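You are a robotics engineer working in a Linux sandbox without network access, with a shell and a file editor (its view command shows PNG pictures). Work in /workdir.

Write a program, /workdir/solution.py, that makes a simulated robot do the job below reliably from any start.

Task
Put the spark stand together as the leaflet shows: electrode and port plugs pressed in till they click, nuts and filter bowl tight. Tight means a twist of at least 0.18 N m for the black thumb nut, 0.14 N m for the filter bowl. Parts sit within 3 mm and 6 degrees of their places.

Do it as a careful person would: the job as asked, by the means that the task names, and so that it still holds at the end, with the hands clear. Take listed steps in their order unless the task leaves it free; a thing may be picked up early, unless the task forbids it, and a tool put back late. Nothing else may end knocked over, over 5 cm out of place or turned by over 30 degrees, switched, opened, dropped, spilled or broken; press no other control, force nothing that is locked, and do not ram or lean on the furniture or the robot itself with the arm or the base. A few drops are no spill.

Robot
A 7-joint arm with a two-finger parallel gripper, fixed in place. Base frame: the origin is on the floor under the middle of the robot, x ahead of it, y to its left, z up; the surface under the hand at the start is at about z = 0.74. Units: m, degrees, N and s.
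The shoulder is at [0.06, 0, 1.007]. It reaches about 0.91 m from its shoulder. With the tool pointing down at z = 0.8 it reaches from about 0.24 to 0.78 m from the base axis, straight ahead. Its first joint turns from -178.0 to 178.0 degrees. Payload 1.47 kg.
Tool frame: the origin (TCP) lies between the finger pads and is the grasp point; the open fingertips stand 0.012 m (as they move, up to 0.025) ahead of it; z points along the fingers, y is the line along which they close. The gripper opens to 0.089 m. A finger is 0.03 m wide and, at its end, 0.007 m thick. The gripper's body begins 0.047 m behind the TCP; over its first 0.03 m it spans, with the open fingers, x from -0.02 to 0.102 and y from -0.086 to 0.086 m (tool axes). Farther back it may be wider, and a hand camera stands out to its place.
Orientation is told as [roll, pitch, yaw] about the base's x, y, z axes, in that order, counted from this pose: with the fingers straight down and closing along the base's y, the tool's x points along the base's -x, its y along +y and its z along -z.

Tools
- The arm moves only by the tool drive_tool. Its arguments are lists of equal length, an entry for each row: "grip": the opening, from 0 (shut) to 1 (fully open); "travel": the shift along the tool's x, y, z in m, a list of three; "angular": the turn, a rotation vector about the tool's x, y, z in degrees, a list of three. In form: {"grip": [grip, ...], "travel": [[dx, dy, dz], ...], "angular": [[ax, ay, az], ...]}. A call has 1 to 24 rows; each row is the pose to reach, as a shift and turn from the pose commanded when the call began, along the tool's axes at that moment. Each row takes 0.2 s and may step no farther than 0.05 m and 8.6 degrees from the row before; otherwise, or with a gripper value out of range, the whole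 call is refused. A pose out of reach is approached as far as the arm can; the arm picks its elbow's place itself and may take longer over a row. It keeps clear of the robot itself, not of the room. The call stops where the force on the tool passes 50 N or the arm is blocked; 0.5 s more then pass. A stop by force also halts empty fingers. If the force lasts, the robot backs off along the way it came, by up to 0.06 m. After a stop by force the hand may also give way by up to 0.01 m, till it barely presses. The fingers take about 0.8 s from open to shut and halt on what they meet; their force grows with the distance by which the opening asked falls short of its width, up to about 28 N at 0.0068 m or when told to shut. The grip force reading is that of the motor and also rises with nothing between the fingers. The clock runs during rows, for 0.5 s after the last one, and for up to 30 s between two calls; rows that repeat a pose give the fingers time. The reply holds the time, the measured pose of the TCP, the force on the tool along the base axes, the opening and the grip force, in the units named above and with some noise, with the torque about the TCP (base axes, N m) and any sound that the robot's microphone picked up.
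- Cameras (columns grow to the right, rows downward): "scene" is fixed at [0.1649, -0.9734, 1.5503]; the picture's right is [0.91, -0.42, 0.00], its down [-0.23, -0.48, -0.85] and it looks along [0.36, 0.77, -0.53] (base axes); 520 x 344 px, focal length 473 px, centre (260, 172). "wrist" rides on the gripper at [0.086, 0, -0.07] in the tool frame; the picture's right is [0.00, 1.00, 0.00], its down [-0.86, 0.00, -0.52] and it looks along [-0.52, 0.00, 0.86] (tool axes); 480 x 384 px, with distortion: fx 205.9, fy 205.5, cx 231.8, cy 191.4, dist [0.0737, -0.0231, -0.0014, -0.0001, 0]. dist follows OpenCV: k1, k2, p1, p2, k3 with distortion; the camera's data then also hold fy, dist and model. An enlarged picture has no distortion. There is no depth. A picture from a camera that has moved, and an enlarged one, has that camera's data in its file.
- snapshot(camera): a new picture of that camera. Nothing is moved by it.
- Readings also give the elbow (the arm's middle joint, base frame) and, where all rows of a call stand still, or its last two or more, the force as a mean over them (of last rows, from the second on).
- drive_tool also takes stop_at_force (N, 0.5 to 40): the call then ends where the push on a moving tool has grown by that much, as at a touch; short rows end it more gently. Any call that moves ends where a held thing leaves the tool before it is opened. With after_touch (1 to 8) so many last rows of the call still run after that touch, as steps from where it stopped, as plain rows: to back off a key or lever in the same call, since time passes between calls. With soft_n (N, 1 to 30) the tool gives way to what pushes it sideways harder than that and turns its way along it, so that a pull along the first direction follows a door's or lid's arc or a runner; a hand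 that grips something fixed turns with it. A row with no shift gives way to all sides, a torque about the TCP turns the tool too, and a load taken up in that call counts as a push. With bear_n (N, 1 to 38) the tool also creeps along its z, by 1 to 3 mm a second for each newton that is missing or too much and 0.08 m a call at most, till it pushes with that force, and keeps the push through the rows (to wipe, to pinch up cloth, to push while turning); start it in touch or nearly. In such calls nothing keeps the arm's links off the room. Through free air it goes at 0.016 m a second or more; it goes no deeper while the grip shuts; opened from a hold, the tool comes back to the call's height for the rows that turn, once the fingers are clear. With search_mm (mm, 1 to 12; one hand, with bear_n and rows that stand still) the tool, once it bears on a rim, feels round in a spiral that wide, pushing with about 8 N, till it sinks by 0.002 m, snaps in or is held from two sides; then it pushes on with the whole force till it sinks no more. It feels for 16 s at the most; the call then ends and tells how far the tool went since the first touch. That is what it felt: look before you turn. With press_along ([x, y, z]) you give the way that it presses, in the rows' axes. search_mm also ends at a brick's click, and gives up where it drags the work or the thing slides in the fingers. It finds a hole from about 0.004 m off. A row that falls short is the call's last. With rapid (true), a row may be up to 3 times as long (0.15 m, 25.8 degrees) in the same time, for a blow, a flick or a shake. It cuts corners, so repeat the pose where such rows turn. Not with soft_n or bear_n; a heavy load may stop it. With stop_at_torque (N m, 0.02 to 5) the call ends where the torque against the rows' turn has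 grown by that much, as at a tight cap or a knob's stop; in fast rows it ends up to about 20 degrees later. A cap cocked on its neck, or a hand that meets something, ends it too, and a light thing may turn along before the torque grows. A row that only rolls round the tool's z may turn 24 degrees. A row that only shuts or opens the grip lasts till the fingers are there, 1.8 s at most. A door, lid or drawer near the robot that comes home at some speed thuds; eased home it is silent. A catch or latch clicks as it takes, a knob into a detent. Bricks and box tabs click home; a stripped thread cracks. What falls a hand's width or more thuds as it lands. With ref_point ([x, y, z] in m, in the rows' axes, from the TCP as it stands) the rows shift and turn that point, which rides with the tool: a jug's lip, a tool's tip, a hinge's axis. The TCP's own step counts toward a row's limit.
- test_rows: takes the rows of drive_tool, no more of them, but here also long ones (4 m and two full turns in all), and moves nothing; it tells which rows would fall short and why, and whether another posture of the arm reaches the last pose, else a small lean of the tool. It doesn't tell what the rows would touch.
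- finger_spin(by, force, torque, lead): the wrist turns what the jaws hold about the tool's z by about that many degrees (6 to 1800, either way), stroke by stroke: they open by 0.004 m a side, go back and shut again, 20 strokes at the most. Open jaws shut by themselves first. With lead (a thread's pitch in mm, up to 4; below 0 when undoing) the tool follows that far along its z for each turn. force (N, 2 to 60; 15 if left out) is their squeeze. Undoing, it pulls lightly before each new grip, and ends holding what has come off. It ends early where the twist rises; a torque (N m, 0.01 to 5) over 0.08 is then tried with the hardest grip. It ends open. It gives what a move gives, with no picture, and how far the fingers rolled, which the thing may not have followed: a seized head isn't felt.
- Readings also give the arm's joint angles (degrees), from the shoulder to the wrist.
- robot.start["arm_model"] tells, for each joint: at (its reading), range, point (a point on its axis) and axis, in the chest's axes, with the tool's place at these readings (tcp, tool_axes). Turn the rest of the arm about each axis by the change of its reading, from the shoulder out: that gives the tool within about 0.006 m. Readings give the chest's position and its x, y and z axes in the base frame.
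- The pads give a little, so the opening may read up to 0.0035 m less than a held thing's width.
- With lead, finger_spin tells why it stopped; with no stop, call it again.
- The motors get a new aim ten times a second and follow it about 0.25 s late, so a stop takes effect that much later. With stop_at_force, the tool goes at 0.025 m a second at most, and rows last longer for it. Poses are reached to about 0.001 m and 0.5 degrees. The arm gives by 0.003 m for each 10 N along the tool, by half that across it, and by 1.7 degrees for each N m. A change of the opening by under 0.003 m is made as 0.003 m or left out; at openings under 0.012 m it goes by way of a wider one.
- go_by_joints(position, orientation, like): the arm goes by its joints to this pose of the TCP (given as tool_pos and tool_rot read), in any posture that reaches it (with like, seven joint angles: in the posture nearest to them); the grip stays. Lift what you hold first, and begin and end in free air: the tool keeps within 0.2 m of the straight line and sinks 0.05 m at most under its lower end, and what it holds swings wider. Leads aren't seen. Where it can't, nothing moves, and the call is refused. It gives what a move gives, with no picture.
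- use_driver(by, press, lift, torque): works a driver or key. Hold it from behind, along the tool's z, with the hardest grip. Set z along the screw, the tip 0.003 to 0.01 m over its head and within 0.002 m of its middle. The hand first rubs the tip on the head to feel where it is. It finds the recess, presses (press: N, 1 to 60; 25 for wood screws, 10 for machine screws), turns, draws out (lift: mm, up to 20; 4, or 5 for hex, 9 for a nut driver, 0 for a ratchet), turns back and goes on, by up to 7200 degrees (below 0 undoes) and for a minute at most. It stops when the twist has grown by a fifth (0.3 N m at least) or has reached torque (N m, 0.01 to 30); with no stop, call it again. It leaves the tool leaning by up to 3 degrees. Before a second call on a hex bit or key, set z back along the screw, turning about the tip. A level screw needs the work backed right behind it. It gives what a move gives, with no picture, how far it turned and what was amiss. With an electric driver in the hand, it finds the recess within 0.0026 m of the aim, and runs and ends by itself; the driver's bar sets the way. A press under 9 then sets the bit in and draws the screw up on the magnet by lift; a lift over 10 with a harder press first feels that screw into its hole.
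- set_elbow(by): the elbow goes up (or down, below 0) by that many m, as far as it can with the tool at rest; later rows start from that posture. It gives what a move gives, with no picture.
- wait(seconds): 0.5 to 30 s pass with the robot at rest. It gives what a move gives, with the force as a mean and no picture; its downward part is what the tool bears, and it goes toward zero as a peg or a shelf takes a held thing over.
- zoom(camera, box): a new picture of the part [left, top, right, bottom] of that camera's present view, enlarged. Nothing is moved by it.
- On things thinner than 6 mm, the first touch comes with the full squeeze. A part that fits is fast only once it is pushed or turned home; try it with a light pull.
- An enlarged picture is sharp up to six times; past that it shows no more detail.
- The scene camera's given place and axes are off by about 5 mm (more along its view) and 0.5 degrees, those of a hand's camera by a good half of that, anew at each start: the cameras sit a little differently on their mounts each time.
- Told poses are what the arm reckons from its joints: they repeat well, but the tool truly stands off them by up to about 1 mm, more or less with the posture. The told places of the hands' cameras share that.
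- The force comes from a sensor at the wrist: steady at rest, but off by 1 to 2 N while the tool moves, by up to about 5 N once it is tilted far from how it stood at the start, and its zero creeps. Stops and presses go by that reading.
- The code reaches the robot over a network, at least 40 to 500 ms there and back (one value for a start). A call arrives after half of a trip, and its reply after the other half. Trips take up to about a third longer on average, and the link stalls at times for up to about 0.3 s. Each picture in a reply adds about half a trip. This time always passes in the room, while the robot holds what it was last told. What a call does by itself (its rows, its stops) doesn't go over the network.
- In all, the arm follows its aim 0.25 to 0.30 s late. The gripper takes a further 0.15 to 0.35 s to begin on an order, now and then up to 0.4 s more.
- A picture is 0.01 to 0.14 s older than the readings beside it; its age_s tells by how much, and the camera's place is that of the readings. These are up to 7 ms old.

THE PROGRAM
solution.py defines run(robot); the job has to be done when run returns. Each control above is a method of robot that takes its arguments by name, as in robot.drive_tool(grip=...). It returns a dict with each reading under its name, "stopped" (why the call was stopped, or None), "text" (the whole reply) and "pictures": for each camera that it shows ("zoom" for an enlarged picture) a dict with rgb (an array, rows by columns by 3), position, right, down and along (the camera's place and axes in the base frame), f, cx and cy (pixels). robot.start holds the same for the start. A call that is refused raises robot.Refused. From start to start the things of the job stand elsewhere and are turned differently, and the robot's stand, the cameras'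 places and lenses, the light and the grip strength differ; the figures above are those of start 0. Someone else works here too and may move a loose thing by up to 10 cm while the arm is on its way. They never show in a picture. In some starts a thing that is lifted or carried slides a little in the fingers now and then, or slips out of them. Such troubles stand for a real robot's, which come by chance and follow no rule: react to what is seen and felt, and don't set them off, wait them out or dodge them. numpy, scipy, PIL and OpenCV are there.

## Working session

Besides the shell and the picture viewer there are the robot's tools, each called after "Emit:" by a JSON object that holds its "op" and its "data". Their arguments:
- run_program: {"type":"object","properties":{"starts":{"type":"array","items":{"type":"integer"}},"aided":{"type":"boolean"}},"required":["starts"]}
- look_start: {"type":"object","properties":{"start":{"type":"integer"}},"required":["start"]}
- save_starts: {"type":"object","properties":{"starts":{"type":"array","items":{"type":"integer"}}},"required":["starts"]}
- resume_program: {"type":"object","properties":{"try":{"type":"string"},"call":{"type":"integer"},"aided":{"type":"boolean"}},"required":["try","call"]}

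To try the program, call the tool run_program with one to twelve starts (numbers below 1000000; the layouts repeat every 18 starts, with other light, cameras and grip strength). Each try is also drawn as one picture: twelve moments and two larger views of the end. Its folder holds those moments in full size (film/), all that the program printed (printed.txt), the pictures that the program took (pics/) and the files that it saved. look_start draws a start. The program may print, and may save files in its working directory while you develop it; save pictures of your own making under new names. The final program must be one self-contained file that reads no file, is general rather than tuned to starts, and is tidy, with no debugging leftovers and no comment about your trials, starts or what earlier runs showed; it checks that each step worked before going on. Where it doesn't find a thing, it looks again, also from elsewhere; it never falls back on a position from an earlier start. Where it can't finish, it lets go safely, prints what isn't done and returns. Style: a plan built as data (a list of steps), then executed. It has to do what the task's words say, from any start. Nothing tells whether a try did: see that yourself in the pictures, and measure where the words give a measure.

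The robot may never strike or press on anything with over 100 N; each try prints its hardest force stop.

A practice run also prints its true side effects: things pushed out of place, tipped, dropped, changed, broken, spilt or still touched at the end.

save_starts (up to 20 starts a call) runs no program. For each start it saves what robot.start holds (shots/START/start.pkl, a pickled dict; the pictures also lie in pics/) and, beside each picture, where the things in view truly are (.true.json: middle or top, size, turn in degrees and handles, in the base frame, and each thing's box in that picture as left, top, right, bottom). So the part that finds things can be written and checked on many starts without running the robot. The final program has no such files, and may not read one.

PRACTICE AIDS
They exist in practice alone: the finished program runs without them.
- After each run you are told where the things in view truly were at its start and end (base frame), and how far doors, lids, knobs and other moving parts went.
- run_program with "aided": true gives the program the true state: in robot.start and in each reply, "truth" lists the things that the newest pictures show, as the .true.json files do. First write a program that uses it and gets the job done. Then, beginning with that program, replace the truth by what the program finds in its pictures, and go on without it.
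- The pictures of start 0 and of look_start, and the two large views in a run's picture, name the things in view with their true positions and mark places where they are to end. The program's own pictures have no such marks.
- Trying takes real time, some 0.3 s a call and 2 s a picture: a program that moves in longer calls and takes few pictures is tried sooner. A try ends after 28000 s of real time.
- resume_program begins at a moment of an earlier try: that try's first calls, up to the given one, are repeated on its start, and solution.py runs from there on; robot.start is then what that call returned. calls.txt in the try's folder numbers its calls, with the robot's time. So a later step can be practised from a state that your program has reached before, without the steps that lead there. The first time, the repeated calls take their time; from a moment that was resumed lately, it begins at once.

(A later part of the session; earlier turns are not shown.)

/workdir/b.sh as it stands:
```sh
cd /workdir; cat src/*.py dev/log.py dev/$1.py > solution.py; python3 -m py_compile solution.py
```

```bash
cd /workdir && sh b.sh x1 && cat dev/log.py dev/x1.py && cat src/80_work.py
```

```text
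# ---- dev only ----
import pickle, time, traceback
class Logged:
    def __init__(s, robot):
        s.r=robot; s.start=robot.start; s.Refused=robot.Refused; s.n=0; s.f=open('log.txt','w'); s.truth={}; s.note(robot.start); s.t0=time.time(); s.last=robot.start; s.pics={}
    def note(s,r):
        t=r.get('truth') or []
        t=t['things'] if isinstance(t,dict) else t
        s.now=t
        for x in t: s.truth[x['name']]=x
    def say(s,*a):
        print(*a,file=s.f,flush=True)
    def __getattr__(s,name):
        def call(**k):
            try: r=getattr(s.r,name)(**k)
            except s.Refused as e:
                s.say('REFUSED',name,e); raise
            s.n+=1; s.note(r)
            opt={a:(np.round(b,3).tolist() if not isinstance(b,str) else b) for a,b in k.items() if a not in('grip','travel','angular')}
            if 'grip' in k: opt=dict(n=len(k['grip']),g=round(k['grip'][-1]*88.9,1),d=np.round(np.array(k['travel'][-1])*1000,1).tolist(),**opt)
            if 'tool_pos' in r and name not in('zoom','snapshot'):
                s.last=r
                ex={a:b for a,b in r.items() if b is not None and not a.startswith('stopped in') and a not in('text','clock','tool_pos','tool_rot','wrist_force','mean force','torque','opening','gripper_force','joint angles','elbow',"joints allow a turn about the tool's z of",'chest position','chest axes','truth','pictures')}
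                s.say(f"{s.n} {r['clock']} {name[:5]} {opt} -> {np.round(np.array(r['tool_pos'])*1000,1).tolist()} {r['tool_rot']} F{r.get('mean force',r['wrist_force'])} T{r['torque']} o{r['opening']*1000:.1f} g{r['gripper_force']} q{[round(a) for a in r['joint angles']]}",str(ex or '').replace('the force on the tool changed by as much as was asked; the commanded pose now lies on the row\'s line, as far along as the tool got','touch'))
            else: s.say(s.n,name,opt)
            return r
        return call
KEPT=[]
def keep(tag,view,**k):
    KEPT.append(dict(tag=tag,pic=dict(rgb=view.rgb,f=view.focal,cx=view.centre[0]+.5,cy=view.centre[1]+.5,position=view.told[:3,3]/1000,right=view.told[:3,0],down=view.told[:3,1],along=view.told[:3,2]),tool=view.tool,opening=view.opening,mount=inverse(view.told)@view.camera,n=LOG.n,**k))
def note(*a): LOG.say('#',*a)
_run=run
def run(robot):
    global LOG
    LOG=Logged(robot)
    import builtins
    def quiet(*a):
        if 'is fitted' not in str(a[0]): builtins.print(*a)
    globals()['print']=lambda *a,**k: builtins.print(*a,**k) if k else quiet(*a)
    try: _run(LOG)
    except Exception: print(traceback.format_exc()[-300:]); note(traceback.format_exc())
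    note('END',LOG.last['clock'],round(time.process_time()))
    pickle.dump(KEPT,open('kept.pkl','wb'))

# ---------------------------------------------------------------------------
# Handling the parts.
# ---------------------------------------------------------------------------

def both_ways(*slants):
    return tuple(dict.fromkeys(sign * slant for slant in slants for sign in (1, -1)))


# The slants of the fingers to try when a part goes into its seat, is stood up, or is laid down.
SLIGHT = both_ways(0, 15, 30)
SEATING = dict.fromkeys((NUT, SLIDE, BLUE_PLUG, RED_PLUG), both_ways(0, 15, 30, 45, 55, 62))
TURNING = both_ways(0, 20, 35, 45, 52, 58, 64)
LAYING = both_ways(90, 70, 110, 125, 135, 145, 55, 35)


def upright_at(spot):
    return [pose(spot, turn(Z * yaw)) for yaw in range(0, 360, 15)]


def lying_at(kind, spot):
    """Poses of a part that lies across the arm's reach, where the hand can lean either way."""
    return [resting(kind, turn(Z * (bearing(spot) + yaw)) @ turn(Y * tilt), spot, spot[2])
            for yaw in (90, -90) for tilt in (90, -90)]


class Hand:
    """Takes parts, carries them and sets them down."""

    def __init__(self, bench):
        self.bench, self.arm, self.eye = bench, bench.arm, bench.eye
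        self.kind = self.held = self.width = None
        self.slants_used = []

    def trusted(self, slants):
        """The slants but those that have been tried twice on this part already."""
        return [slant for slant in slants if slant == 0 or self.slants_used.count(slant) < 2]

    def load(self):
        return [carry(self.held, self.kind.shape.points)] if self.kind else []

    def rise(self, height):
        """Goes straight up by at least this much."""
        level = self.arm.tool[2, 3] + height
        for _ in range(2):
            if self.arm.tool[2, 3] < level - 4:
                self.arm.glide(shifted(self.arm.aim, (level - self.arm.tool[2, 3]) * Z))
                self.arm.check_aim()

    def hover(self, part, stance):
        """Goes to where the open fingers are just over the part."""
        self.arm.grip = stance.opening
        top = carry(part.place, part.kind.shape.points)[:, 2].max()
        tips = carry(stance.tool, hand_skin(stance.opening))[:, 2].min()
        self.arm.travel(shifted(stance.tool, Z * (top + 14 - tips)), self.bench.relief())

    def descend(self, goal):
        """Lowers the open fingers round a part, ready to stop at a touch."""
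        if self.arm.line(goal, step=4, stop_at_force=6) and self.arm.tool[2, 3] > goal[2, 3] + 2:
            raise Setback("the fingers met something on their way down")
        self.arm.line_up(goal)

    def take(self, part, grasp, stance):
        """Goes over the part, checks that it is still there, grips it and lifts it."""
        arm, kind = self.arm, part.kind
        self.slants_used.append(grasp.slant)
        self.hover(part, stance)
        view = self.eye.picture(part.middle, 2 * kind.shape.reach + 40)
        again = refined(part, [view], self.bench.relief(without=part), sway=0.01, rise=0.05, rough=())
        note("recheck", (again.middle - part.middle).round(2), round(again.merit, 2))
        if again.merit < 0.35 or norm(again.middle - part.middle) > 3:
            raise Setback(f"the {kind.name} is not where it was")
        goal = shifted(stance.tool, (again.middle - part.middle) / 2)
        self.descend(goal)
        arm.set_grip(0)
        if abs(arm.opening + 0.5 - grasp.width) > 3.5:
            arm.set_grip(stance.opening)
            raise Setback(f"the fingers did not close on the {kind.name}")
        self.held = inverse(arm.tool) @ goal @ grasp.held
        self.held[1, 3] = 0
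        self.kind, self.width = kind, arm.opening
        arm.trail.clear()
        self.bench.loose.remove(part)
        self.rise(22)
        self.check_hold()

    def holding(self):
        return self.kind is not None and self.arm.opening > self.width - 3

    def lost_at(self):
        """Where the hand was when the part slipped out."""
        return next((at for at, opening in self.arm.trail if opening <= self.width - 3), self.arm.tool[:3, 3])

    def check_hold(self):
        if not self.holding():
            raise Setback(f"the {self.kind.name} slipped out")

    def see_held(self):
        """Measures how the part sits between the fingers."""
        self.check_hold()
        shape = self.kind.shape
        view = self.eye.picture(carry(self.arm.tool @ self.held, shape.middle), 2 * shape.reach + 24)
        keep("held", view, kind=self.kind.name, held=self.held)
        self.held = in_fingers(self.kind, self.held, view, self.bench.relief())

    def tool_for(self, place, tool):
        """The tool pose, much like the given one, that brings the held part to a pose."""
        now = tool @ self.held
        axes = swing(now[:3, 2], place[:3, 2] * np.sign(now[:3, 2] @ place[:3, 2])) @ now[:3, :3]
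        if not self.kind.round:
            axes = turn(Z * wrapped(bearing(place[:3, 1]) - bearing(axes[:, 1]), 180)) @ axes
        middle = self.kind.shape.middle
        return pose(carry(place, middle) - axes @ middle, axes) @ inverse(self.held)

    def let_go(self, opening):
        """Opens the fingers; gives the part as it should now stand."""
        part = Part(self.kind, self.arm.tool @ self.held, 1.0)
        self.bench.loose.append(part)
        self.kind = None
        self.arm.set_grip(opening)
        return part

    def set_down(self, grasp, stance):
        """Stands or lays the held part on the table."""
        arm = self.arm
        arm.travel(shifted(stance.tool, 18 * Z), self.bench.relief(), self.load())
        self.see_held()
        goal = self.tool_for(stance.tool @ grasp.held, stance.tool)
        arm.line(shifted(goal, 8 * Z))
        arm.line(shifted(goal, -9 * Z), step=1, stop_at_force=3)
        self.let_go(stance.opening)
        self.rise(25)

    def put_aside(self):
        """Sets the held part down on the bare table in the grasp that it is in."""
        relief, grasp = self.bench.relief(), Grasp(self.held, self.width, 0, 0)
        for spot in self.bench.free_spots(self.arm.tool[:3, 3]):
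            places = upright_at(spot + 5 * Z) + lying_at(self.kind, spot + 5 * Z)
            stance = Reach(self.arm, places, relief, (18,)).best(grasp)
            if stance:
                return self.set_down(grasp, stance)
        raise Setback(f"there is no room to put down the {self.kind.name}")

    def plan_turning(self, part, taking, relief):
        """A move that stands the part up on the bare table, or else lays it down where that is easier."""
        kind, spots = part.kind, self.bench.free_spots(part.middle)
        choices = [(upright_at(spot), TURNING) for spot in spots if kind.shape is not PLUG_SHAPE]
        choices += [(lying_at(kind, spot + Z * drop), LAYING) for drop in (0, 5) for spot in spots[:2]
                    if kind.height > 10]
        for places, slants in choices:
            move = plan_move(kind, taking, Reach(self.arm, places, relief, (18,)), self.trusted(slants))
            if move:
                return move
        raise Setback(f"the fingers cannot get at the {kind.name}")
```

Emit:
{"op": "run_program", "data": {"starts": [15,16,17,36,38,40,41,42,44,49], "aided": true}}

```text
start 15: the program ran to its end; ended at 1429 s after 488 calls; force stops 0; side effects: none; picture: runs/017_start15/film.png
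truly, at the start (base frame, m): spark stand base middle [0.592, 0.068, 0.788], turned -66.0 degrees; ceramic insulator middle [0.495, 0.435, 0.755], turned 87.0 degrees; sealing ring middle [0.644, 0.294, 0.762], turned -85.0 degrees; copper chamber ring middle [0.643, 0.362, 0.762], turned -108.0 degrees; sample table plate middle [0.717, 0.345, 0.764], turned -85.0 degrees; window slide middle [0.64, -0.25, 0.771], turned -90.0 degrees; filter cartridge middle [0.621, -0.081, 0.751], turned -170.0 degrees; brass electrode middle [0.574, 0.284, 0.779], turned -85.0 degrees; black thumb nut middle [0.645, -0.151, 0.757], turned -44.0 degrees; black thumb nut middle [0.718, -0.25, 0.757], turned -90.0 degrees; filter bowl middle [0.538, -0.124, 0.77], turned -117.0 degrees; blue port plug middle [0.683, -0.199, 0.759], turned -170.0 degrees; red port plug middle [0.732, -0.316, 0.749], turned -79.0 degrees; plug stand middle [0.565, -0.267, 0.756], turned -90.0 degrees; plug stand middle [0.565, -0.212, 0.756], turned -90.0 degrees; argon line board middle [0.64, -0.2, 0.75], turned -90.0 degrees
truly, at the end (base frame, m): spark stand base middle [0.592, 0.068, 0.788], turned -66.0 degrees; sealing ring middle [0.58, 0.119, 0.782], turned -167.0 degrees; copper chamber ring middle [0.58, 0.12, 0.797], turned 155.0 degrees; sample table plate middle [0.58, 0.119, 0.813], turned -67.0 degrees; window slide middle [0.623, 0.048, 0.779], turned -66.0 degrees; brass electrode middle [0.58, 0.119, 0.788], turned -152.0 degrees; black thumb nut middle [0.564, 0.156, 0.824], turned -126.0 degrees; black thumb nut middle [0.596, 0.083, 0.824], turned -65.0 degrees; filter bowl middle [0.648, -0.004, 0.791], turned 42.0 degrees; blue port plug middle [0.567, 0.022, 0.772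], turned 174.0 degrees; red port plug middle [0.591, -0.033, 0.772], turned -62.0 degrees; plug stand middle [0.565, -0.212, 0.756], turned -90.0 degrees; argon line board middle [0.64, -0.2, 0.75], turned -90.0 degrees; plug stand middle [0.565, -0.267, 0.756], turned -90.0 degrees; spark stand leaflet middle [0.896, 0.067, 0.873], turned -93.0 degrees; electrode rest middle [0.574, 0.283, 0.759], turned -85.0 degrees
filter bowl: the filter bowl slipped out
filter bowl: the arm was stopped on its way: stopped in row 6: the held thing left the tool; the commanded pose is now the measured one

start 16: the program ran to its end; ended at 1083 s after 383 calls; force stops 0; side effects: none; picture: runs/017_start16/film.png
truly, at the start (base frame, m): spark stand base middle [0.535, 0.011, 0.788], turned -11.0 degrees; ceramic insulator middle [0.489, 0.296, 0.767], turned 92.0 degrees; sealing ring middle [0.598, 0.176, 0.762], turned -87.0 degrees; copper chamber ring middle [0.605, 0.326, 0.759], turned -21.0 degrees; sample table plate middle [0.673, 0.225, 0.764], turned -87.0 degrees; window slide middle [0.59, -0.35, 0.771], turned -90.0 degrees; filter cartridge middle [0.622, -0.281, 0.768], turned -10.0 degrees; brass electrode middle [0.529, 0.167, 0.779], turned -87.0 degrees; black thumb nut middle [0.59, -0.164, 0.747], turned 115.0 degrees; black thumb nut middle [0.676, -0.234, 0.757], turned 134.0 degrees; filter bowl middle [0.538, -0.225, 0.771], turned -3.0 degrees; blue port plug middle [0.544, -0.168, 0.749], turned 174.0 degrees; red port plug middle [0.615, -0.384, 0.759], turned 153.0 degrees; electrode rest middle [0.529, 0.167, 0.759], turned -87.0 degrees; plug stand middle [0.515, -0.312, 0.756], turned -90.0 degrees; spark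 stand leaflet middle [0.856, -0.003, 0.873], turned -93.0 degrees
truly, at the end (base frame, m): spark stand base middle [0.535, 0.011, 0.788], turned -11.0 degrees; sealing ring middle [0.487, 0.029, 0.782], turned -111.0 degrees; copper chamber ring middle [0.487, 0.03, 0.797], turned -112.0 degrees; sample table plate middle [0.486, 0.03, 0.813], turned 169.0 degrees; window slide middle [0.568, 0.025, 0.779], turned -11.0 degrees; brass electrode middle [0.486, 0.03, 0.788], turned -99.0 degrees; black thumb nut middle [0.446, 0.037, 0.824], turned -14.0 degrees; black thumb nut middle [0.525, 0.023, 0.824], turned 122.0 degrees; filter bowl middle [0.626, 0.016, 0.791], turned -1.0 degrees; blue port plug middle [0.559, -0.036, 0.772], turned -101.0 degrees; red port plug middle [0.618, -0.047, 0.772], turned -80.0 degrees; spark stand leaflet middle [0.856, -0.003, 0.873], turned -93.0 degrees; electrode rest middle [0.529, 0.167, 0.759], turned -87.0 degrees; argon line board middle [0.59, -0.3, 0.75], turned -90.0 degrees; plug stand middle [0.515, -0.312, 0.756], turned -90.0 degrees; spark chamber board middle [0.601, 0.221, 0.75], turned -87.0 degrees

start 17: the program ran to its end; ended at 1160 s after 402 calls; force stops 0; side effects: none; picture: runs/017_start17/film.png
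truly, at the start (base frame, m): spark stand base middle [0.391, -0.496, 0.788], turned -51.0 degrees; ceramic insulator middle [0.649, -0.319, 0.767], turned 83.0 degrees; sealing ring middle [0.531, -0.39, 0.762], turned -136.0 degrees; copper chamber ring middle [0.696, -0.371, 0.762], turned 138.0 degrees; sample table plate middle [0.617, -0.415, 0.764], turned -136.0 degrees; window slide middle [0.17, -0.735, 0.771], turned -135.0 degrees; filter cartridge middle [0.174, -0.684, 0.768], turned -10.0 degrees; brass electrode middle [0.479, -0.343, 0.779], turned -136.0 degrees; black thumb nut middle [0.284, -0.684, 0.757], turned -94.0 degrees; black thumb nut middle [0.209, -0.636, 0.757], turned -31.0 degrees; filter bowl middle [0.171, -0.589, 0.771], turned 104.0 degrees; blue port plug middle [0.303, -0.635, 0.749], turned -131.0 degrees; red port plug middle [0.105, -0.694, 0.766], turned -135.0 degrees; electrode rest middle [0.479, -0.343, 0.759], turned -136.0 degrees; spark chamber board middle [0.567, -0.363, 0.75], turned -136.0 degrees
truly, at the end (base frame, m): spark stand base middle [0.39, -0.496, 0.788], turned -51.0 degrees; sealing ring middle [0.365, -0.45, 0.782], turned -159.0 degrees; copper chamber ring middle [0.365, -0.45, 0.797], turned 87.0 degrees; sample table plate middle [0.365, -0.45, 0.813], turned 129.0 degrees; window slide middle [0.425, -0.507, 0.779], turned -51.0 degrees; brass electrode middle [0.365, -0.45, 0.788], turned -143.0 degrees; black thumb nut middle [0.391, -0.481, 0.824], turned -87.0 degrees; black thumb nut middle [0.34, -0.419, 0.824], turned -136.0 degrees; filter bowl middle [0.463, -0.551, 0.791], turned -104.0 degrees; blue port plug middle [0.378, -0.548, 0.772], turned 174.0 degrees; red port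 plug middle [0.416, -0.594, 0.772], turned -141.0 degrees; spark stand leaflet middle [0.514, -0.752, 0.873], turned -137.0 degrees; argon line board middle [0.205, -0.7, 0.75], turned -135.0 degrees; electrode rest middle [0.479, -0.343, 0.759], turned -136.0 degrees; plug stand middle [0.144, -0.655, 0.756], turned -135.0 degrees; spark chamber board middle [0.567, -0.363, 0.75], turned -136.0 degrees

start 36: the program ran to its end; ended at 1129 s after 401 calls; force stops 0; side effects: none; picture: runs/017_start36/film.png
truly, at the start (base frame, m): spark stand base middle [0.647, 0.01, 0.788], turned -92.0 degrees; ceramic insulator middle [0.54, 0.353, 0.767], turned -96.0 degrees; sealing ring middle [0.632, 0.233, 0.762], turned -91.0 degrees; copper chamber ring middle [0.634, 0.328, 0.762], turned -91.0 degrees; sample table plate middle [0.71, 0.277, 0.764], turned -91.0 degrees; window slide middle [0.64, -0.3, 0.771], turned -90.0 degrees; filter cartridge middle [0.62, -0.167, 0.768], turned -56.0 degrees; brass electrode middle [0.562, 0.23, 0.779], turned -91.0 degrees; black thumb nut middle [0.672, -0.222, 0.757], turned 37.0 degrees; black thumb nut middle [0.712, -0.158, 0.757], turned -8.0 degrees; filter bowl middle [0.566, -0.21, 0.771], turned 2.0 degrees; blue port plug middle [0.544, -0.156, 0.759], turned 72.0 degrees; red port plug middle [0.752, -0.341, 0.759], turned 21.0 degrees; electrode rest middle [0.562, 0.23, 0.759], turned -91.0 degrees; spark chamber board middle [0.638, 0.278, 0.75], turned -91.0 degrees
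truly, at the end (base frame, m): spark stand base middle [0.647, 0.01, 0.788], turned -92.0 degrees; sealing ring middle [0.659, 0.061, 0.782], turned -50.0 degrees; sample table plate middle [0.659, 0.061, 0.813], turned -93.0 degrees; window slide middle [0.666, -0.021, 0.779], turned -92.0 degrees; black thumb nut middle [0.658, 0.021, 0.824], turned 50.0 degrees; black thumb nut middle [0.661, 0.101, 0.824], turned -76.0 degrees; filter bowl middle [0.666, -0.079, 0.791], turned -51.0 degrees; blue port plug middle [0.604, -0.021, 0.772], turned 170.0 degrees; red port plug middle [0.602, -0.081, 0.772], turned 166.0 degrees; plug stand middle [0.565, -0.262, 0.756], turned -90.0 degrees; argon line board middle [0.64, -0.25, 0.75], turned -90.0 degrees; plug stand middle [0.565, -0.317, 0.756], turned -90.0 degrees; spark stand leaflet middle [0.901, 0.002, 0.873], turned -88.0 degrees; electrode rest middle [0.562, 0.23, 0.759], turned -91.0 degrees; spark chamber board middle [0.638, 0.278, 0.75], turned -91.0 degrees

start 38: the program ran to its end; ended at 1100 s after 390 calls; force stops 0; side effects: none; picture: runs/017_start38/film.png
truly, at the start (base frame, m): spark stand base middle [0.579, 0.018, 0.788], turned -84.0 degrees; ceramic insulator middle [0.533, 0.353, 0.767], turned 6.0 degrees; sealing ring middle [0.635, 0.225, 0.762], turned -90.0 degrees; copper chamber ring middle [0.686, 0.373, 0.759], turned 81.0 degrees; sample table plate middle [0.712, 0.27, 0.764], turned -90.0 degrees; window slide middle [0.644, -0.303, 0.771], turned -91.0 degrees; filter cartridge middle [0.542, -0.169, 0.768], turned -36.0 degrees; brass electrode middle [0.565, 0.22, 0.779], turned -90.0 degrees; black thumb nut middle [0.723, -0.204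, 0.757], turned -91.0 degrees; black thumb nut middle [0.657, -0.263, 0.757], turned -175.0 degrees; filter bowl middle [0.601, -0.142, 0.767], turned 42.0 degrees; blue port plug middle [0.582, -0.222, 0.759], turned -71.0 degrees; red port plug middle [0.743, -0.157, 0.759], turned -175.0 degrees; plug stand middle [0.569, -0.264, 0.756], turned -91.0 degrees; electrode rest middle [0.565, 0.22, 0.759], turned -90.0 degrees
truly, at the end (base frame, m): spark stand base middle [0.579, 0.018, 0.788], turned -84.0 degrees; sealing ring middle [0.584, 0.071, 0.782], turned -40.0 degrees; copper chamber ring middle [0.583, 0.071, 0.797], turned 101.0 degrees; sample table plate middle [0.583, 0.071, 0.813], turned -85.0 degrees; window slide middle [0.603, -0.009, 0.779], turned -84.0 degrees; black thumb nut middle [0.588, 0.031, 0.824], turned -112.0 degrees; black thumb nut middle [0.579, 0.11, 0.824], turned 147.0 degrees; filter bowl middle [0.611, -0.067, 0.791], turned -21.0 degrees; blue port plug middle [0.541, -0.019, 0.772], turned 155.0 degrees; red port plug middle [0.548, -0.078, 0.772], turned -91.0 degrees; plug stand middle [0.569, -0.264, 0.756], turned -91.0 degrees; argon line board middle [0.645, -0.253, 0.75], turned -91.0 degrees; plug stand middle [0.569, -0.319, 0.756], turned -91.0 degrees; electrode rest middle [0.565, 0.22, 0.759], turned -90.0 degrees; spark stand leaflet middle [0.892, -0.008, 0.873], turned -88.0 degrees; spark chamber board middle [0.64, 0.27, 0.75], turned -90.0 degrees

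start 40: the program ran to its end; ended at 1090 s after 384 calls; force stops 0; side effects: none; picture: runs/017_start40/film.png
truly, at the start (base frame, m): spark stand base middle [0.6, 0.067, 0.788], turned -88.0 degrees; ceramic insulator middle [0.505, 0.389, 0.767], turned -60.0 degrees; sealing ring middle [0.593, 0.274, 0.762], turned -96.0 degrees; copper chamber ring middle [0.632, 0.41, 0.762], turned -105.0 degrees; sample table plate middle [0.674, 0.311, 0.764], turned -96.0 degrees; window slide middle [0.59, -0.25, 0.771], turned -90.0 degrees; filter cartridge middle [0.671, -0.209, 0.768], turned 135.0 degrees; brass electrode middle [0.523, 0.276, 0.779], turned -96.0 degrees; black thumb nut middle [0.679, -0.16, 0.757], turned 61.0 degrees; black thumb nut middle [0.576, -0.201, 0.757], turned -168.0 degrees; filter bowl middle [0.515, -0.145, 0.776], turned -90.0 degrees; blue port plug middle [0.609, -0.143, 0.759], turned 94.0 degrees; red port plug middle [0.664, -0.289, 0.759], turned -126.0 degrees; plug stand middle [0.515, -0.267, 0.756], turned -90.0 degrees; plug stand middle [0.515, -0.212, 0.756], turned -90.0 degrees; argon line board middle [0.59, -0.2, 0.75], turned -90.0 degrees
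truly, at the end (base frame, m): spark stand base middle [0.6, 0.067, 0.788], turned -88.0 degrees; sealing ring middle [0.608, 0.119, 0.782], turned -64.0 degrees; copper chamber ring middle [0.607, 0.119, 0.797], turned -74.0 degrees; sample table plate middle [0.607, 0.12, 0.813], turned -89.0 degrees; window slide middle [0.621, 0.038, 0.779], turned 93.0 degrees; brass electrode middle [0.608, 0.119, 0.788], turned -62.0 degrees; black thumb nut middle [0.609, 0.079, 0.824], turned 18.0 degrees; black thumb nut middle [0.606, 0.159, 0.824], turned 126.0 degrees; filter bowl middle [0.625, -0.02, 0.791], turned -66.0 degrees; blue port plug middle [0.559, 0.034, 0.772], turned 179.0 degrees; red port plug middle [0.561, -0.026, 0.772], turned -174.0 degrees; argon line board middle [0.59, -0.2, 0.75], turned -90.0 degrees; plug stand middle [0.515, -0.212, 0.756], turned -90.0 degrees; spark stand leaflet middle [0.839, -0.027, 0.873], turned -85.0 degrees; plug stand middle [0.515, -0.267, 0.756], turned -90.0 degrees; electrode rest middle [0.523, 0.275, 0.759], turned -96.0 degrees

start 41: the program ran to its end; ended at 1270 s after 444 calls; force stops 0; side effects: none; picture: runs/017_start41/film.png
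truly, at the start (base frame, m): spark stand base middle [0.518, -0.026, 0.788], turned -172.0 degrees; ceramic insulator middle [0.443, 0.334, 0.755], turned -93.0 degrees; sealing ring middle [0.583, 0.199, 0.762], turned -93.0 degrees; copper chamber ring middle [0.691, 0.34, 0.76], turned -166.0 degrees; sample table plate middle [0.663, 0.24, 0.764], turned -93.0 degrees; window slide middle [0.579, -0.302, 0.771], turned -91.0 degrees; filter cartridge middle [0.594, -0.245, 0.768], turned -34.0 degrees; brass electrode middle [0.513, 0.198, 0.779], turned -93.0 degrees; black thumb nut middle [0.672, -0.151, 0.752], turned 14.0 degrees; black thumb nut middle [0.657, -0.304, 0.757], turned -91.0 degrees; filter bowl middle [0.586, -0.175, 0.771], turned 133.0 degrees; blue port plug middle [0.631, -0.256, 0.759], turned -178.0 degrees; red port plug middle [0.717, -0.261, 0.749], turned -15.0 degrees; electrode rest middle [0.513, 0.198, 0.759], turned -93.0 degrees; spark chamber board middle [0.591, 0.244, 0.75], turned -93.0 degrees; plug stand middle [0.505, -0.263, 0.756], turned -91.0 degrees
truly, at the end (base frame, m): spark stand base middle [0.518, -0.026, 0.788], turned -172.0 degrees; sealing ring middle [0.57, -0.03, 0.782], turned -115.0 degrees; copper chamber ring middle [0.571, -0.029, 0.797], turned 116.0 degrees; sample table plate middle [0.571, -0.028, 0.813], turned -172.0 degrees; window slide middle [0.491, -0.05, 0.779], turned 8.0 degrees; black thumb nut middle [0.61, -0.023, 0.824], turned 154.0 degrees; black thumb nut middle [0.531, -0.035, 0.824], turned -70.0 degrees; filter bowl middle [0.434, -0.061, 0.791], turned -35.0 degrees; blue port plug middle [0.48, 0.01, 0.772], turned 60.0 degrees; red port plug middle [0.421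, 0.002, 0.772], turned -47.0 degrees; electrode rest middle [0.513, 0.198, 0.759], turned -93.0 degrees; plug stand middle [0.505, -0.263, 0.756], turned -91.0 degrees; spark chamber board middle [0.591, 0.244, 0.75], turned -93.0 degrees; argon line board middle [0.58, -0.253, 0.75], turned -91.0 degrees; plug stand middle [0.503, -0.318, 0.756], turned -91.0 degrees
filter cartridge: the filter cartridge is not where it was

start 42: the program ran to its end; ended at 1342 s after 419 calls; force stops 0; side effects: none; picture: runs/017_start42/film.png
truly, at the start (base frame, m): spark stand base middle [0.543, -0.106, 0.788], turned -35.0 degrees; ceramic insulator middle [0.499, 0.286, 0.754], turned 2.0 degrees; sealing ring middle [0.603, 0.109, 0.762], turned -92.0 degrees; copper chamber ring middle [0.599, 0.219, 0.762], turned 29.0 degrees; sample table plate middle [0.681, 0.151, 0.764], turned -92.0 degrees; window slide middle [0.59, -0.4, 0.771], turned -90.0 degrees; filter cartridge middle [0.606, -0.272, 0.768], turned -176.0 degrees; brass electrode middle [0.533, 0.106, 0.779], turned -92.0 degrees; black thumb nut middle [0.614, -0.361, 0.757], turned -14.0 degrees; black thumb nut middle [0.668, -0.4, 0.757], turned -90.0 degrees; filter bowl middle [0.493, -0.28, 0.771], turned -97.0 degrees; blue port plug middle [0.643, -0.294, 0.759], turned -92.0 degrees; red port plug middle [0.739, -0.327, 0.749], turned 41.0 degrees; electrode rest middle [0.533, 0.106, 0.759], turned -92.0 degrees; spark chamber board middle [0.609, 0.153, 0.75], turned -92.0 degrees
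truly, at the end (base frame, m): spark stand base middle [0.543, -0.106, 0.788], turned -35.0 degrees; sealing ring middle [0.506, -0.069, 0.782], turned -113.0 degrees; copper chamber ring middle [0.506, -0.069, 0.797], turned 8.0 degrees; sample table plate middle [0.506, -0.068, 0.813], turned 144.0 degrees; window slide middle [0.579, -0.108, 0.779], turned -35.0 degrees; black thumb nut middle [0.474, -0.045, 0.824], turned -61.0 degrees; black thumb nut middle [0.539, -0.091, 0.824], turned -68.0 degrees; filter bowl middle [0.628, -0.139, 0.791], turned -14.0 degrees; blue port plug middle [0.545, -0.159, 0.772], turned 179.0 degrees; red port plug middle [0.594, -0.194, 0.772], turned 29.0 degrees; argon line board middle [0.59, -0.35, 0.75], turned -90.0 degrees; plug stand middle [0.515, -0.362, 0.756], turned -90.0 degrees; spark stand leaflet middle [0.851, -0.096, 0.873], turned -89.0 degrees; plug stand middle [0.515, -0.417, 0.756], turned -90.0 degrees; electrode rest middle [0.532, 0.105, 0.759], turned -92.0 degrees; spark chamber board middle [0.61, 0.153, 0.75], turned -92.0 degrees

start 44: the program ran to its end; ended at 1405 s after 498 calls; force stops 0; side effects: none; picture: runs/017_start44/film.png
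truly, at the start (base frame, m): spark stand base middle [0.558, -0.033, 0.788], turned -170.0 degrees; ceramic insulator middle [0.563, 0.266, 0.767], turned -96.0 degrees; sealing ring middle [0.635, 0.225, 0.762], turned -90.0 degrees; copper chamber ring middle [0.622, 0.374, 0.759], turned -127.0 degrees; sample table plate middle [0.712, 0.27, 0.764], turned -90.0 degrees; window slide middle [0.647, -0.292, 0.771], turned -89.0 degrees; filter cartridge middle [0.646, -0.192, 0.768], turned -89.0 degrees; brass electrode middle [0.565, 0.22, 0.779], turned -90.0 degrees; black thumb nut middle [0.725, -0.238, 0.757], turned 89.0 degrees; black thumb nut middle [0.67, -0.252, 0.757], turned -179.0 degrees; filter bowl middle [0.733, -0.147, 0.771], turned -174.0 degrees; blue port plug middle [0.608, -0.252, 0.759], turned -98.0 degrees; red port plug middle [0.63, -0.325, 0.759], turned 171.0 degrees; plug stand middle [0.573, -0.31, 0.756], turned -89.0 degrees; plug stand middle [0.572, -0.255, 0.756], turned -89.0 degrees; argon line board middle [0.646, -0.242, 0.75], turned -89.0 degrees
truly, at the end (base frame, m): spark stand base middle [0.558, -0.033, 0.788], turned -170.0 degrees; sealing ring middle [0.611, -0.035, 0.782], turned -96.0 degrees; copper chamber ring middle [0.611, -0.034, 0.797], turned 140.0 degrees; sample table plate middle [0.611, -0.034, 0.813], turned 9.0 degrees; window slide middle [0.532, -0.058, 0.779], turned 9.0 degrees; black thumb nut middle [0.65, -0.028, 0.824], turned -28.0 degrees; black thumb nut middle [0.571, -0.041, 0.824], turned -95.0 degrees; filter bowl middle [0.475, -0.069, 0.791], turned -72.0 degrees; blue port plug middle [0.519, 0.003, 0.772], turned 80.0 degrees; red port plug middle [0.46, -0.007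, 0.772], turned 77.0 degrees; electrode rest middle [0.565, 0.22, 0.759], turned -90.0 degrees; argon line board middle [0.646, -0.242, 0.75], turned -89.0 degrees; spark chamber board middle [0.64, 0.27, 0.75], turned -90.0 degrees
brass electrode: the brass electrode did not click
sample table plate: the arm was stopped on its way: stopped in row 4: the held thing left the tool; the commanded pose is now the measured one
sample table plate: the arm was stopped on its way: stopped in row 4: the held thing left the tool; the commanded pose is now the measured one
filter cartridge: the arm was stopped on its way: stopped in row 5: the held thing left the tool; the commanded pose is now the measured one

start 49: the program ran to its end; ended at 1238 s after 399 calls; force stops 0; side effects: none; picture: runs/017_start49/film.png
truly, at the start (base frame, m): spark stand base middle [0.632, -0.024, 0.788], turned 177.0 degrees; ceramic insulator middle [0.642, 0.28, 0.767], turned 99.0 degrees; sealing ring middle [0.643, 0.189, 0.762], turned -92.0 degrees; copper chamber ring middle [0.715, 0.334, 0.76], turned -67.0 degrees; sample table plate middle [0.721, 0.231, 0.764], turned -92.0 degrees; window slide middle [0.64, -0.3, 0.771], turned -90.0 degrees; filter cartridge middle [0.68, -0.204, 0.768], turned 26.0 degrees; brass electrode middle [0.573, 0.186, 0.779], turned -92.0 degrees; black thumb nut middle [0.675, -0.145, 0.753], turned 152.0 degrees; black thumb nut middle [0.719, -0.267, 0.757], turned -139.0 degrees; filter bowl middle [0.587, -0.199, 0.771], turned 99.0 degrees; blue port plug middle [0.538, -0.195, 0.759], turned 160.0 degrees; red port plug middle [0.565, -0.317, 0.766], turned -90.0 degrees; electrode rest middle [0.573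, 0.186, 0.759], turned -92.0 degrees; plug stand middle [0.565, -0.262, 0.756], turned -90.0 degrees; argon line board middle [0.64, -0.25, 0.75], turned -90.0 degrees
truly, at the end (base frame, m): spark stand base middle [0.632, -0.024, 0.788], turned 177.0 degrees; sealing ring middle [0.682, -0.037, 0.782], turned -112.0 degrees; copper chamber ring middle [0.682, -0.037, 0.797], turned -148.0 degrees; sample table plate middle [0.683, -0.036, 0.813], turned 176.0 degrees; window slide middle [0.601, -0.042, 0.779], turned -3.0 degrees; black thumb nut middle [0.723, -0.039, 0.824], turned -25.0 degrees; black thumb nut middle [0.643, -0.035, 0.824], turned -134.0 degrees; filter bowl middle [0.543, -0.041, 0.791], turned -77.0 degrees; blue port plug middle [0.602, 0.02, 0.772], turned 114.0 degrees; red port plug middle [0.542, 0.023, 0.772], turned -108.0 degrees; electrode rest middle [0.572, 0.186, 0.759], turned -92.0 degrees; spark chamber board middle [0.649, 0.234, 0.75], turned -92.0 degrees; plug stand middle [0.565, -0.262, 0.756], turned -90.0 degrees; argon line board middle [0.64, -0.25, 0.75], turned -90.0 degrees; spark stand leaflet middle [0.892, 0.002, 0.873], turned -91.0 degrees; plug stand middle [0.565, -0.317, 0.756], turned -90.0 degrees
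```

```bash
cd /workdir && cat dev/st.sh && sh dev/st.sh 017_start44 200 60
```

```text
# notes of the steps of a try that had a setback:  st.sh 016_start5 [width] [max]
grep '^#' /workdir/runs/$1/log.txt | sed -E 's/^# //; s/ +/ /g; s/\[ /[/g; s/ \]/]/g; s/the twist at the wrist rose to the torque asked for/tight/; s/; the commanded pose.*//; s/the arm was stopped on its way://; s/(recheck|miss) .*//' | grep . | tr '\n' ';' | sed 's/=====/\n/g' | grep -E "${4:-SETBACK}" | cut -c1-${2:-600} | head -${3:-12}
 brass electrode;found [565.1 219.2 780.7] 0 0.78;move 0 [0, 0, 0];held [0.3 0. 0.1] 0.76 [0.5 0. -0.5 -1.4] 0.88 ;base [0.4 0.1 0.2] 0.01 0.85;left 0.0;seat [-0.2 -0. 0.9] 0.86;base [0.2 -0.1 0.3] 0.
 sample table plate;found [712.1 269. 765.] 0 0.82;move 0 [0, 14, 3];SETBACK  stopped in row 4: the held thing left the tool;
 sample table plate;found [700.3 269.3 764.9] 0 0.87;move 0 [24, 6, 1];SETBACK  stopped in row 4: the held thing left the tool;
 filter cartridge;found [645.4 -192.7 768.8] 0 0.8;move 0 [0, 0, 0];SETBACK  stopped in row 5: the held thing left the tool;
```

```bash
cd /workdir && python3 dev/stat.py 017 2>&1 | cut -c1-260 | head -60
```

```text
insulatorc seatz[0.2,0.45,0.9] seatS[0.52,0.64,0.7] baseS[0.72,0.84,0.9] baseD[0.2,0.32,0.89] found[0.71,0.78,0.83] search[0,0,0] end[-0.2,0.1,0.7]
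electrodeb seatz[-0.4,-0.15,0.3] seatS[0.65,0.78,0.9] restz[0.8,1.1,1.5] restS[0.64,0.78,0.88] baseS[0.7,0.86,0.91] baseD[0.1,0.28,0.86] found[0.72,0.81,0.84] search[0,0,0] end[-0.8,-0.15,0.4] press[20,27,27] touch[-1.9,-1.1,-0.3]
rings seatz[0.1,0.3,1] seatS[0.75,0.85,0.94] baseS[0.67,0.8,0.88] baseD[0.1,0.32,0.72] found[0.77,0.86,0.89] search[0,0,1] end[-2,-1.1,4]
ringc seatz[0.3,0.5,1.1] seatS[0.72,0.83,0.87] baseS[0.71,0.79,0.89] baseD[0.1,0.28,0.61] found[0.77,0.89,0.93] search[0,0,0] end[0.2,0.5,1.3]
plates seatz[0,0.1,0.3] seatS[0.76,0.83,0.89] baseS[0.84,0.9,0.92] baseD[0,0.36,0.73] found[0.81,0.87,0.9] search[0,0,0] end[-0.3,0.15,0.5]
nutb seatz[-0.4,0.1,0.7] seatS[0.75,0.8,0.84] restz[5.9,6.2,6.9] restS[0.76,0.82,0.85] baseS[0.55,0.75,0.89] baseD[0,0.3,1.1] found[0.7,0.8,0.9] search[0,0,1] end[-0.2,0.6,13] spun[-8.5,-5.2,-2.6] nspin[3,3,3]
slidew seatz[-0.2,0.25,0.6] seatS[0.82,0.91,0.97] baseS[0.75,0.81,0.84] baseD[0.14,0.22,0.5] found[0.79,0.84,0.89] search[0,0,1] end[-0.3,0.45,19]
cartridgef seatz[0.1,0.5,1.2] seatS[0.64,0.69,0.74] baseS[0.69,0.78,0.86] baseD[0.1,0.27,0.61] found[0.75,0.8,0.88] search[0,0,0] end[0.1,0.55,1.3]
bowlf seatz[0.1,0.55,0.8] seatS[0.57,0.71,0.77] restz[6.3,6.5,7.1] restS[0.56,0.67,0.76] baseS[0.51,0.71,0.85] baseD[0.1,0.32,0.81] found[0.76,0.85,0.92] search[0,0,0] end[0.2,0.6,0.9] spun[-6.1,-4.7,-3.3] nspin[1,1,2]
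plugb seatz[0.2,0.65,1] seatS[0.73,0.93,0.95] restz[1.5,1.9,2.2] restS[0.7,0.92,0.95] baseS[0.6,0.75,0.83] baseD[0,0.38,1.3] found[0.86,0.88,0.92] search[0,0,0] end[-0.4,0.1,1.6] press[12,27,33] touch[-0.5,-0.25,0.5]
plugr seatz[0.3,0.7,1.1] seatS[0.79,0.9,0.95] restz[1.4,1.9,2.3] restS[0.87,0.91,0.97] baseS[0.55,0.77,0.94] baseD[0.1,0.38,1.9] found[0.82,0.9,0.93] search[0,0,1] end[-0.7,0.4,8.5] press[12,20,33] touch[-0.5,-0.25,0.6]
```

```bash
cd /workdir && n=$(grep -n '===== brass' runs/017_start44/log.txt | head -1 | cut -d: -f1); m=$(grep -n '===== sealing' runs/017_start44/log.txt | head -1 | cut -d: -f1); sed -n "${n},${m}p" runs/017_start44/log.txt | sed -E 's/ q\[[^]]*\]//; s/ T\[[^]]*\]//' | cut -c1-230 | awk '/touch/{f=1} f' | sed -n 6,60p
```

```text
67 zoom {'camera': 'wrist', 'box': [164.313, 112.1, 304.897, 224.567]}
68 165.1 drive {'n': 9, 'g': 24.0, 'd': [52.9, 0.1, 3.4]} -> [606.7, -34.8, 883.7] [0.1, -15.0, 176.9] F[-0.54, 0.2, -0.32] o23.5 g0.0 
69 zoom {'camera': 'wrist', 'box': [164.456, 113.212, 304.547, 225.284]}
# seat [-0.2 -0.   0.9] 0.86
70 167.4 drive {'n': 6, 'g': 8.0, 'd': [11.8, 0.0, 27.5]} -> [610.5, -34.2, 854.5] [0.2, -0.2, 174.4] F[0.01, 0.51, -0.57] o7.5 g0.1 
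71 zoom {'camera': 'wrist', 'box': [116.833, 84.275, 353.189, 273.359]}
# base [ 0.2 -0.1  0.3] 0.01 0.88
72 169.3 drive {'n': 3, 'g': 8.0, 'd': [0.3, 0.2, 10.6]} -> [610.9, -35.4, 843.5] [-0.2, 0.0, 174.3] F[-0.08, 0.16, -0.47] o7.5 g0.1 
73 171.7 drive {'n': 8, 'g': 8.0, 'd': [0.0, 0.0, 12.0], 'stop_at_force': 4} -> [611.5, -35.2, 833.5] [-0.2, 0.1, 174.3] F[-0.7, 0.6, 2.9] o7.5 g0.2 
# touch -1.1
74 174.0 drive {'n': 8, 'g': 8.0, 'd': [0.0, 0.0, 0.0], 'bear_n': 12, 'press_along': [0.0, 0.0, 1.0], 'soft_n': 3} -> [613.2, -34.8, 832.4] [-0.3, 0.4, 174.4] F[-2.1, 0.85, 10.37] o8.5 g2.6 
# press 12 -2.2 [-2.1   0.85 10.37] 
75 176.4 drive {'n': 8, 'g': 8.0, 'd': [0.0, 0.0, 0.0], 'bear_n': 20, 'press_along': [-0.007, 0.005, 1.0], 'soft_n': 3} -> [613.2, -34.8, 832.0] [-0.4, 0.8, 174.4] F[-3.67, 1.17, 18.76] o8.5 g2.4 
# press 20 -2.6 [-3.67  1.17 18.76] 
76 179.3 drive {'n': 8, 'g': 8.0, 'd': [0.0, 0.0, 0.0], 'bear_n': 27, 'press_along': [-0.014, 0.007, 1.0], 'soft_n': 3} -> [611.1, -34.9, 830.6] [-0.6, 0.6, 174.5] F[-3.48, 1.18, 24.43] o13.6 g10.9 {'heard': 'snap'}
# press 27 -4.0 [-3.48  1.18 24.43] snap
77 181.0 drive {'n': 8, 'g': 8.0, 'd': [0.0, 0.0, 0.0], 'bear_n': 1, 'press_along': [-0.01, 0.01, 1.0], 'soft_n': 2} -> [604.5, -34.5, 825.0] [-0.6, -0.8, 174.5] F[4.14, -0.52, 8.59] o11.9 g10.2 {'stopped': 'stopped in row 5: the 
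78 182.6 drive {'n': 2, 'g': 16.0, 'd': [0.0, 0.0, 0.0]} -> [605.2, -34.2, 826.0] [-0.5, -0.8, 174.5] F[-0.33, 0.17, -0.41] o16.3 g0.1 {'heard': 'pop'}
# SETBACK the brass electrode did not click
79 183.9 drive {'n': 3, 'g': 16.0, 'd': [-0.4, -0.3, -30.0]} -> [605.4, -34.3, 856.4] [-0.5, -0.8, 174.5] F[-0.39, 0.29, -0.25] o16.3 g0.0 
# ===== brass electrode
80 186.5 drive {'n': 9, 'g': 16.0, 'd': [-48.2, 2.3, 1.4]} -> [556.4, -32.4, 856.1] [0.1, 29.8, 176.8] F[-0.81, 0.06, 1.25] o16.3 g0.3 
81 zoom {'camera': 'wrist', 'box': [165.768, 113.273, 301.654, 221.982]}
82 189.6 drive {'n': 10, 'g': 16.0, 'd': [63.5, -0.2, 15.1]} -> [619.6, -35.7, 874.1] [-0.1, -15.1, 176.8] F[-0.44, 0.23, -0.38] o16.3 g0.0 
83 zoom {'camera': 'wrist', 'box': [166.285, 114.679, 302.435, 223.598]}
# found [610.6 -34.8 790.3] 0 0.72
84 192.1 drive {'n': 3, 'g': 16.0, 'd': [-5.2, -0.0, -19.3]} -> [619.5, -35.0, 894.5] [-0.1, -15.1, 176.8] F[-0.49, 0.41, -0.19] o16.3 g0.2 
85 194.9 drive {'n': 10, 'g': 16.0, 'd': [-50.0, 0.1, 48.7]} -> [559.0, -32.3, 860.4] [-0.1, 29.8, 176.6] F[0.18, 0.59, 0.03] o16.3 g0.1 
86 zoom {'camera': 'wrist', 'box': [164.085, 112.796, 304.579, 225.191]}
87 197.8 drive {'n': 9, 'g': 16.0, 'd': [52.9, -0.1, 3.5]} -> [606.5, -34.9, 883.3] [0.1, -14.9, 176.7] F[-0.61, 0.2, -0.05] o16.3 g0.0 
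88 zoom {'camera': 'wrist', 'box': [164.138, 113.364, 304.531, 225.678]}
# seat [ 0.  -0.1  1.3] 0.87
89 200.2 drive {'n': 6, 'g': 8.0, 'd': [11.7, -0.0, 26.9]} -> [610.3, -34.8, 854.3] [0.0, 0.1, 174.4] F[0.14, 0.36, -0.41] o8.8 g0.0 
90 zoom {'camera': 'wrist', 'box': [116.503, 84.72, 352.852, 273.799]}
# base [ 0.2 -0.   0.2] -0.01 0.87
91 202.0 drive {'n': 3, 'g': 8.0, 'd': [0.2, 0.1, 11.1]} -> [611.1, -34.8, 843.1] [0.0, 0.1, 174.4] F[-0.2, 0.47, -0.47] o8.8 g0.3 
92 205.4 drive {'n': 8, 'g': 8.0, 'd': [0.0, 0.0, 12.0], 'stop_at_force': 4} -> [611.4, -34.8, 832.6] [0.0, 0.3, 174.4] F[0.0, 0.1, -0.2] o17.3 g0.1 {'stopped': "stopped in row 8: touch"}
# touch -1.9
93 207.7 drive {'n': 8, 'g': 8.0, 'd': [0.0, 0.0, 0.0], 'bear_n': 12, 'press_along': [-0.005, 0.0, 1.0], 'soft_n': 3} -> [613.5, -35.1, 831.5] [0.0, 0.4, 174.5] F[-1.95, 0.01, 10.42] o11.9 g16.7 
# press 12 -3.0 [-1.950e+00  1.000e-02  1.042e+01] snappop
94 210.1 drive {'n': 8, 'g': 8.0, 'd': [0.0, 0.0, 0.0], 'bear_n': 20, 'press_along': [-0.007, 0.0, 1.0], 'soft_n': 3} -> [614.3, -34.9, 830.8] [0.0, 0.8, 174.5] F[-2.88, 0.19, 18.64] o11.9 g16.5 
# press 20 -3.7 [-2.88  0.19 18.64] snappop
95 212.4 drive {'n': 8, 'g': 8.0, 'd': [0.0, 0.0, 0.0], 'bear_n': 27, 'press_along': [-0.014, 0.0, 1.0], 'soft_n': 3} -> [613.0, -35.0, 830.1] [0.0, 1.1, 174.6] F[-4.55, 0.44, 25.84] o11.9 g16.6 {'heard': 'snap'}
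# press 27 -4.4 [-4.55  0.44 25.84] snappopsnap
96 214.8 drive {'n': 8, 'g': 8.0, 'd': [0.0, 0.0, 0.0], 'bear_n': 1, 'press_along': [-0.019, 0.0, 1.0], 'soft_n': 2} -> [611.2, -34.9, 830.3] [0.0, 0.2, 174.5] F[3.23, 0.12, 4.56] o11.9 g16.6 
97 216.3 drive {'n': 2, 'g': 16.0, 'd': [0.0, 0.0, 0.0]} -> [609.9, -34.9, 829.5] [0.0, 0.2, 174.5] F[0.49, 0.23, 0.0] o15.6 g0.2 
98 217.7 drive {'n': 3, 'g': 16.0, 'd': [0.1, 0.0, -20.0]} -> [610.0, -34.3, 848.9] [0.0, 0.2, 174.5] F[-0.35, 0.57, 0.08] o15.6 g0.0 
99 220.1 drive {'n': 8, 'g': 16.0, 'd': [-51.3, 2.7, -11.6]} -> [558.1, -32.9, 860.4] [0.0, 29.8, 176.4] F[0.23, 0.41, -0.2] o15.6 g0.1 
100 zoom {'camera': 'wrist', 'box': [162.766, 111.618, 303.274, 224.024]}
101 223.0 drive {'n': 9, 'g': 16.0, 'd': [53.2, -0.6, 3.6]} -> [606.3, -34.4, 883.8] [0.1, -15.1, 176.6] F[-0.67, -0.01, -0.14] o15.6 g0.1 
102 zoom {'camera': 'wrist', 'box': [164.787, 112.428, 305.187, 224.749]}
# seat [-0.3  0.1  0.1] 0.86
# ===== sealing ring
```

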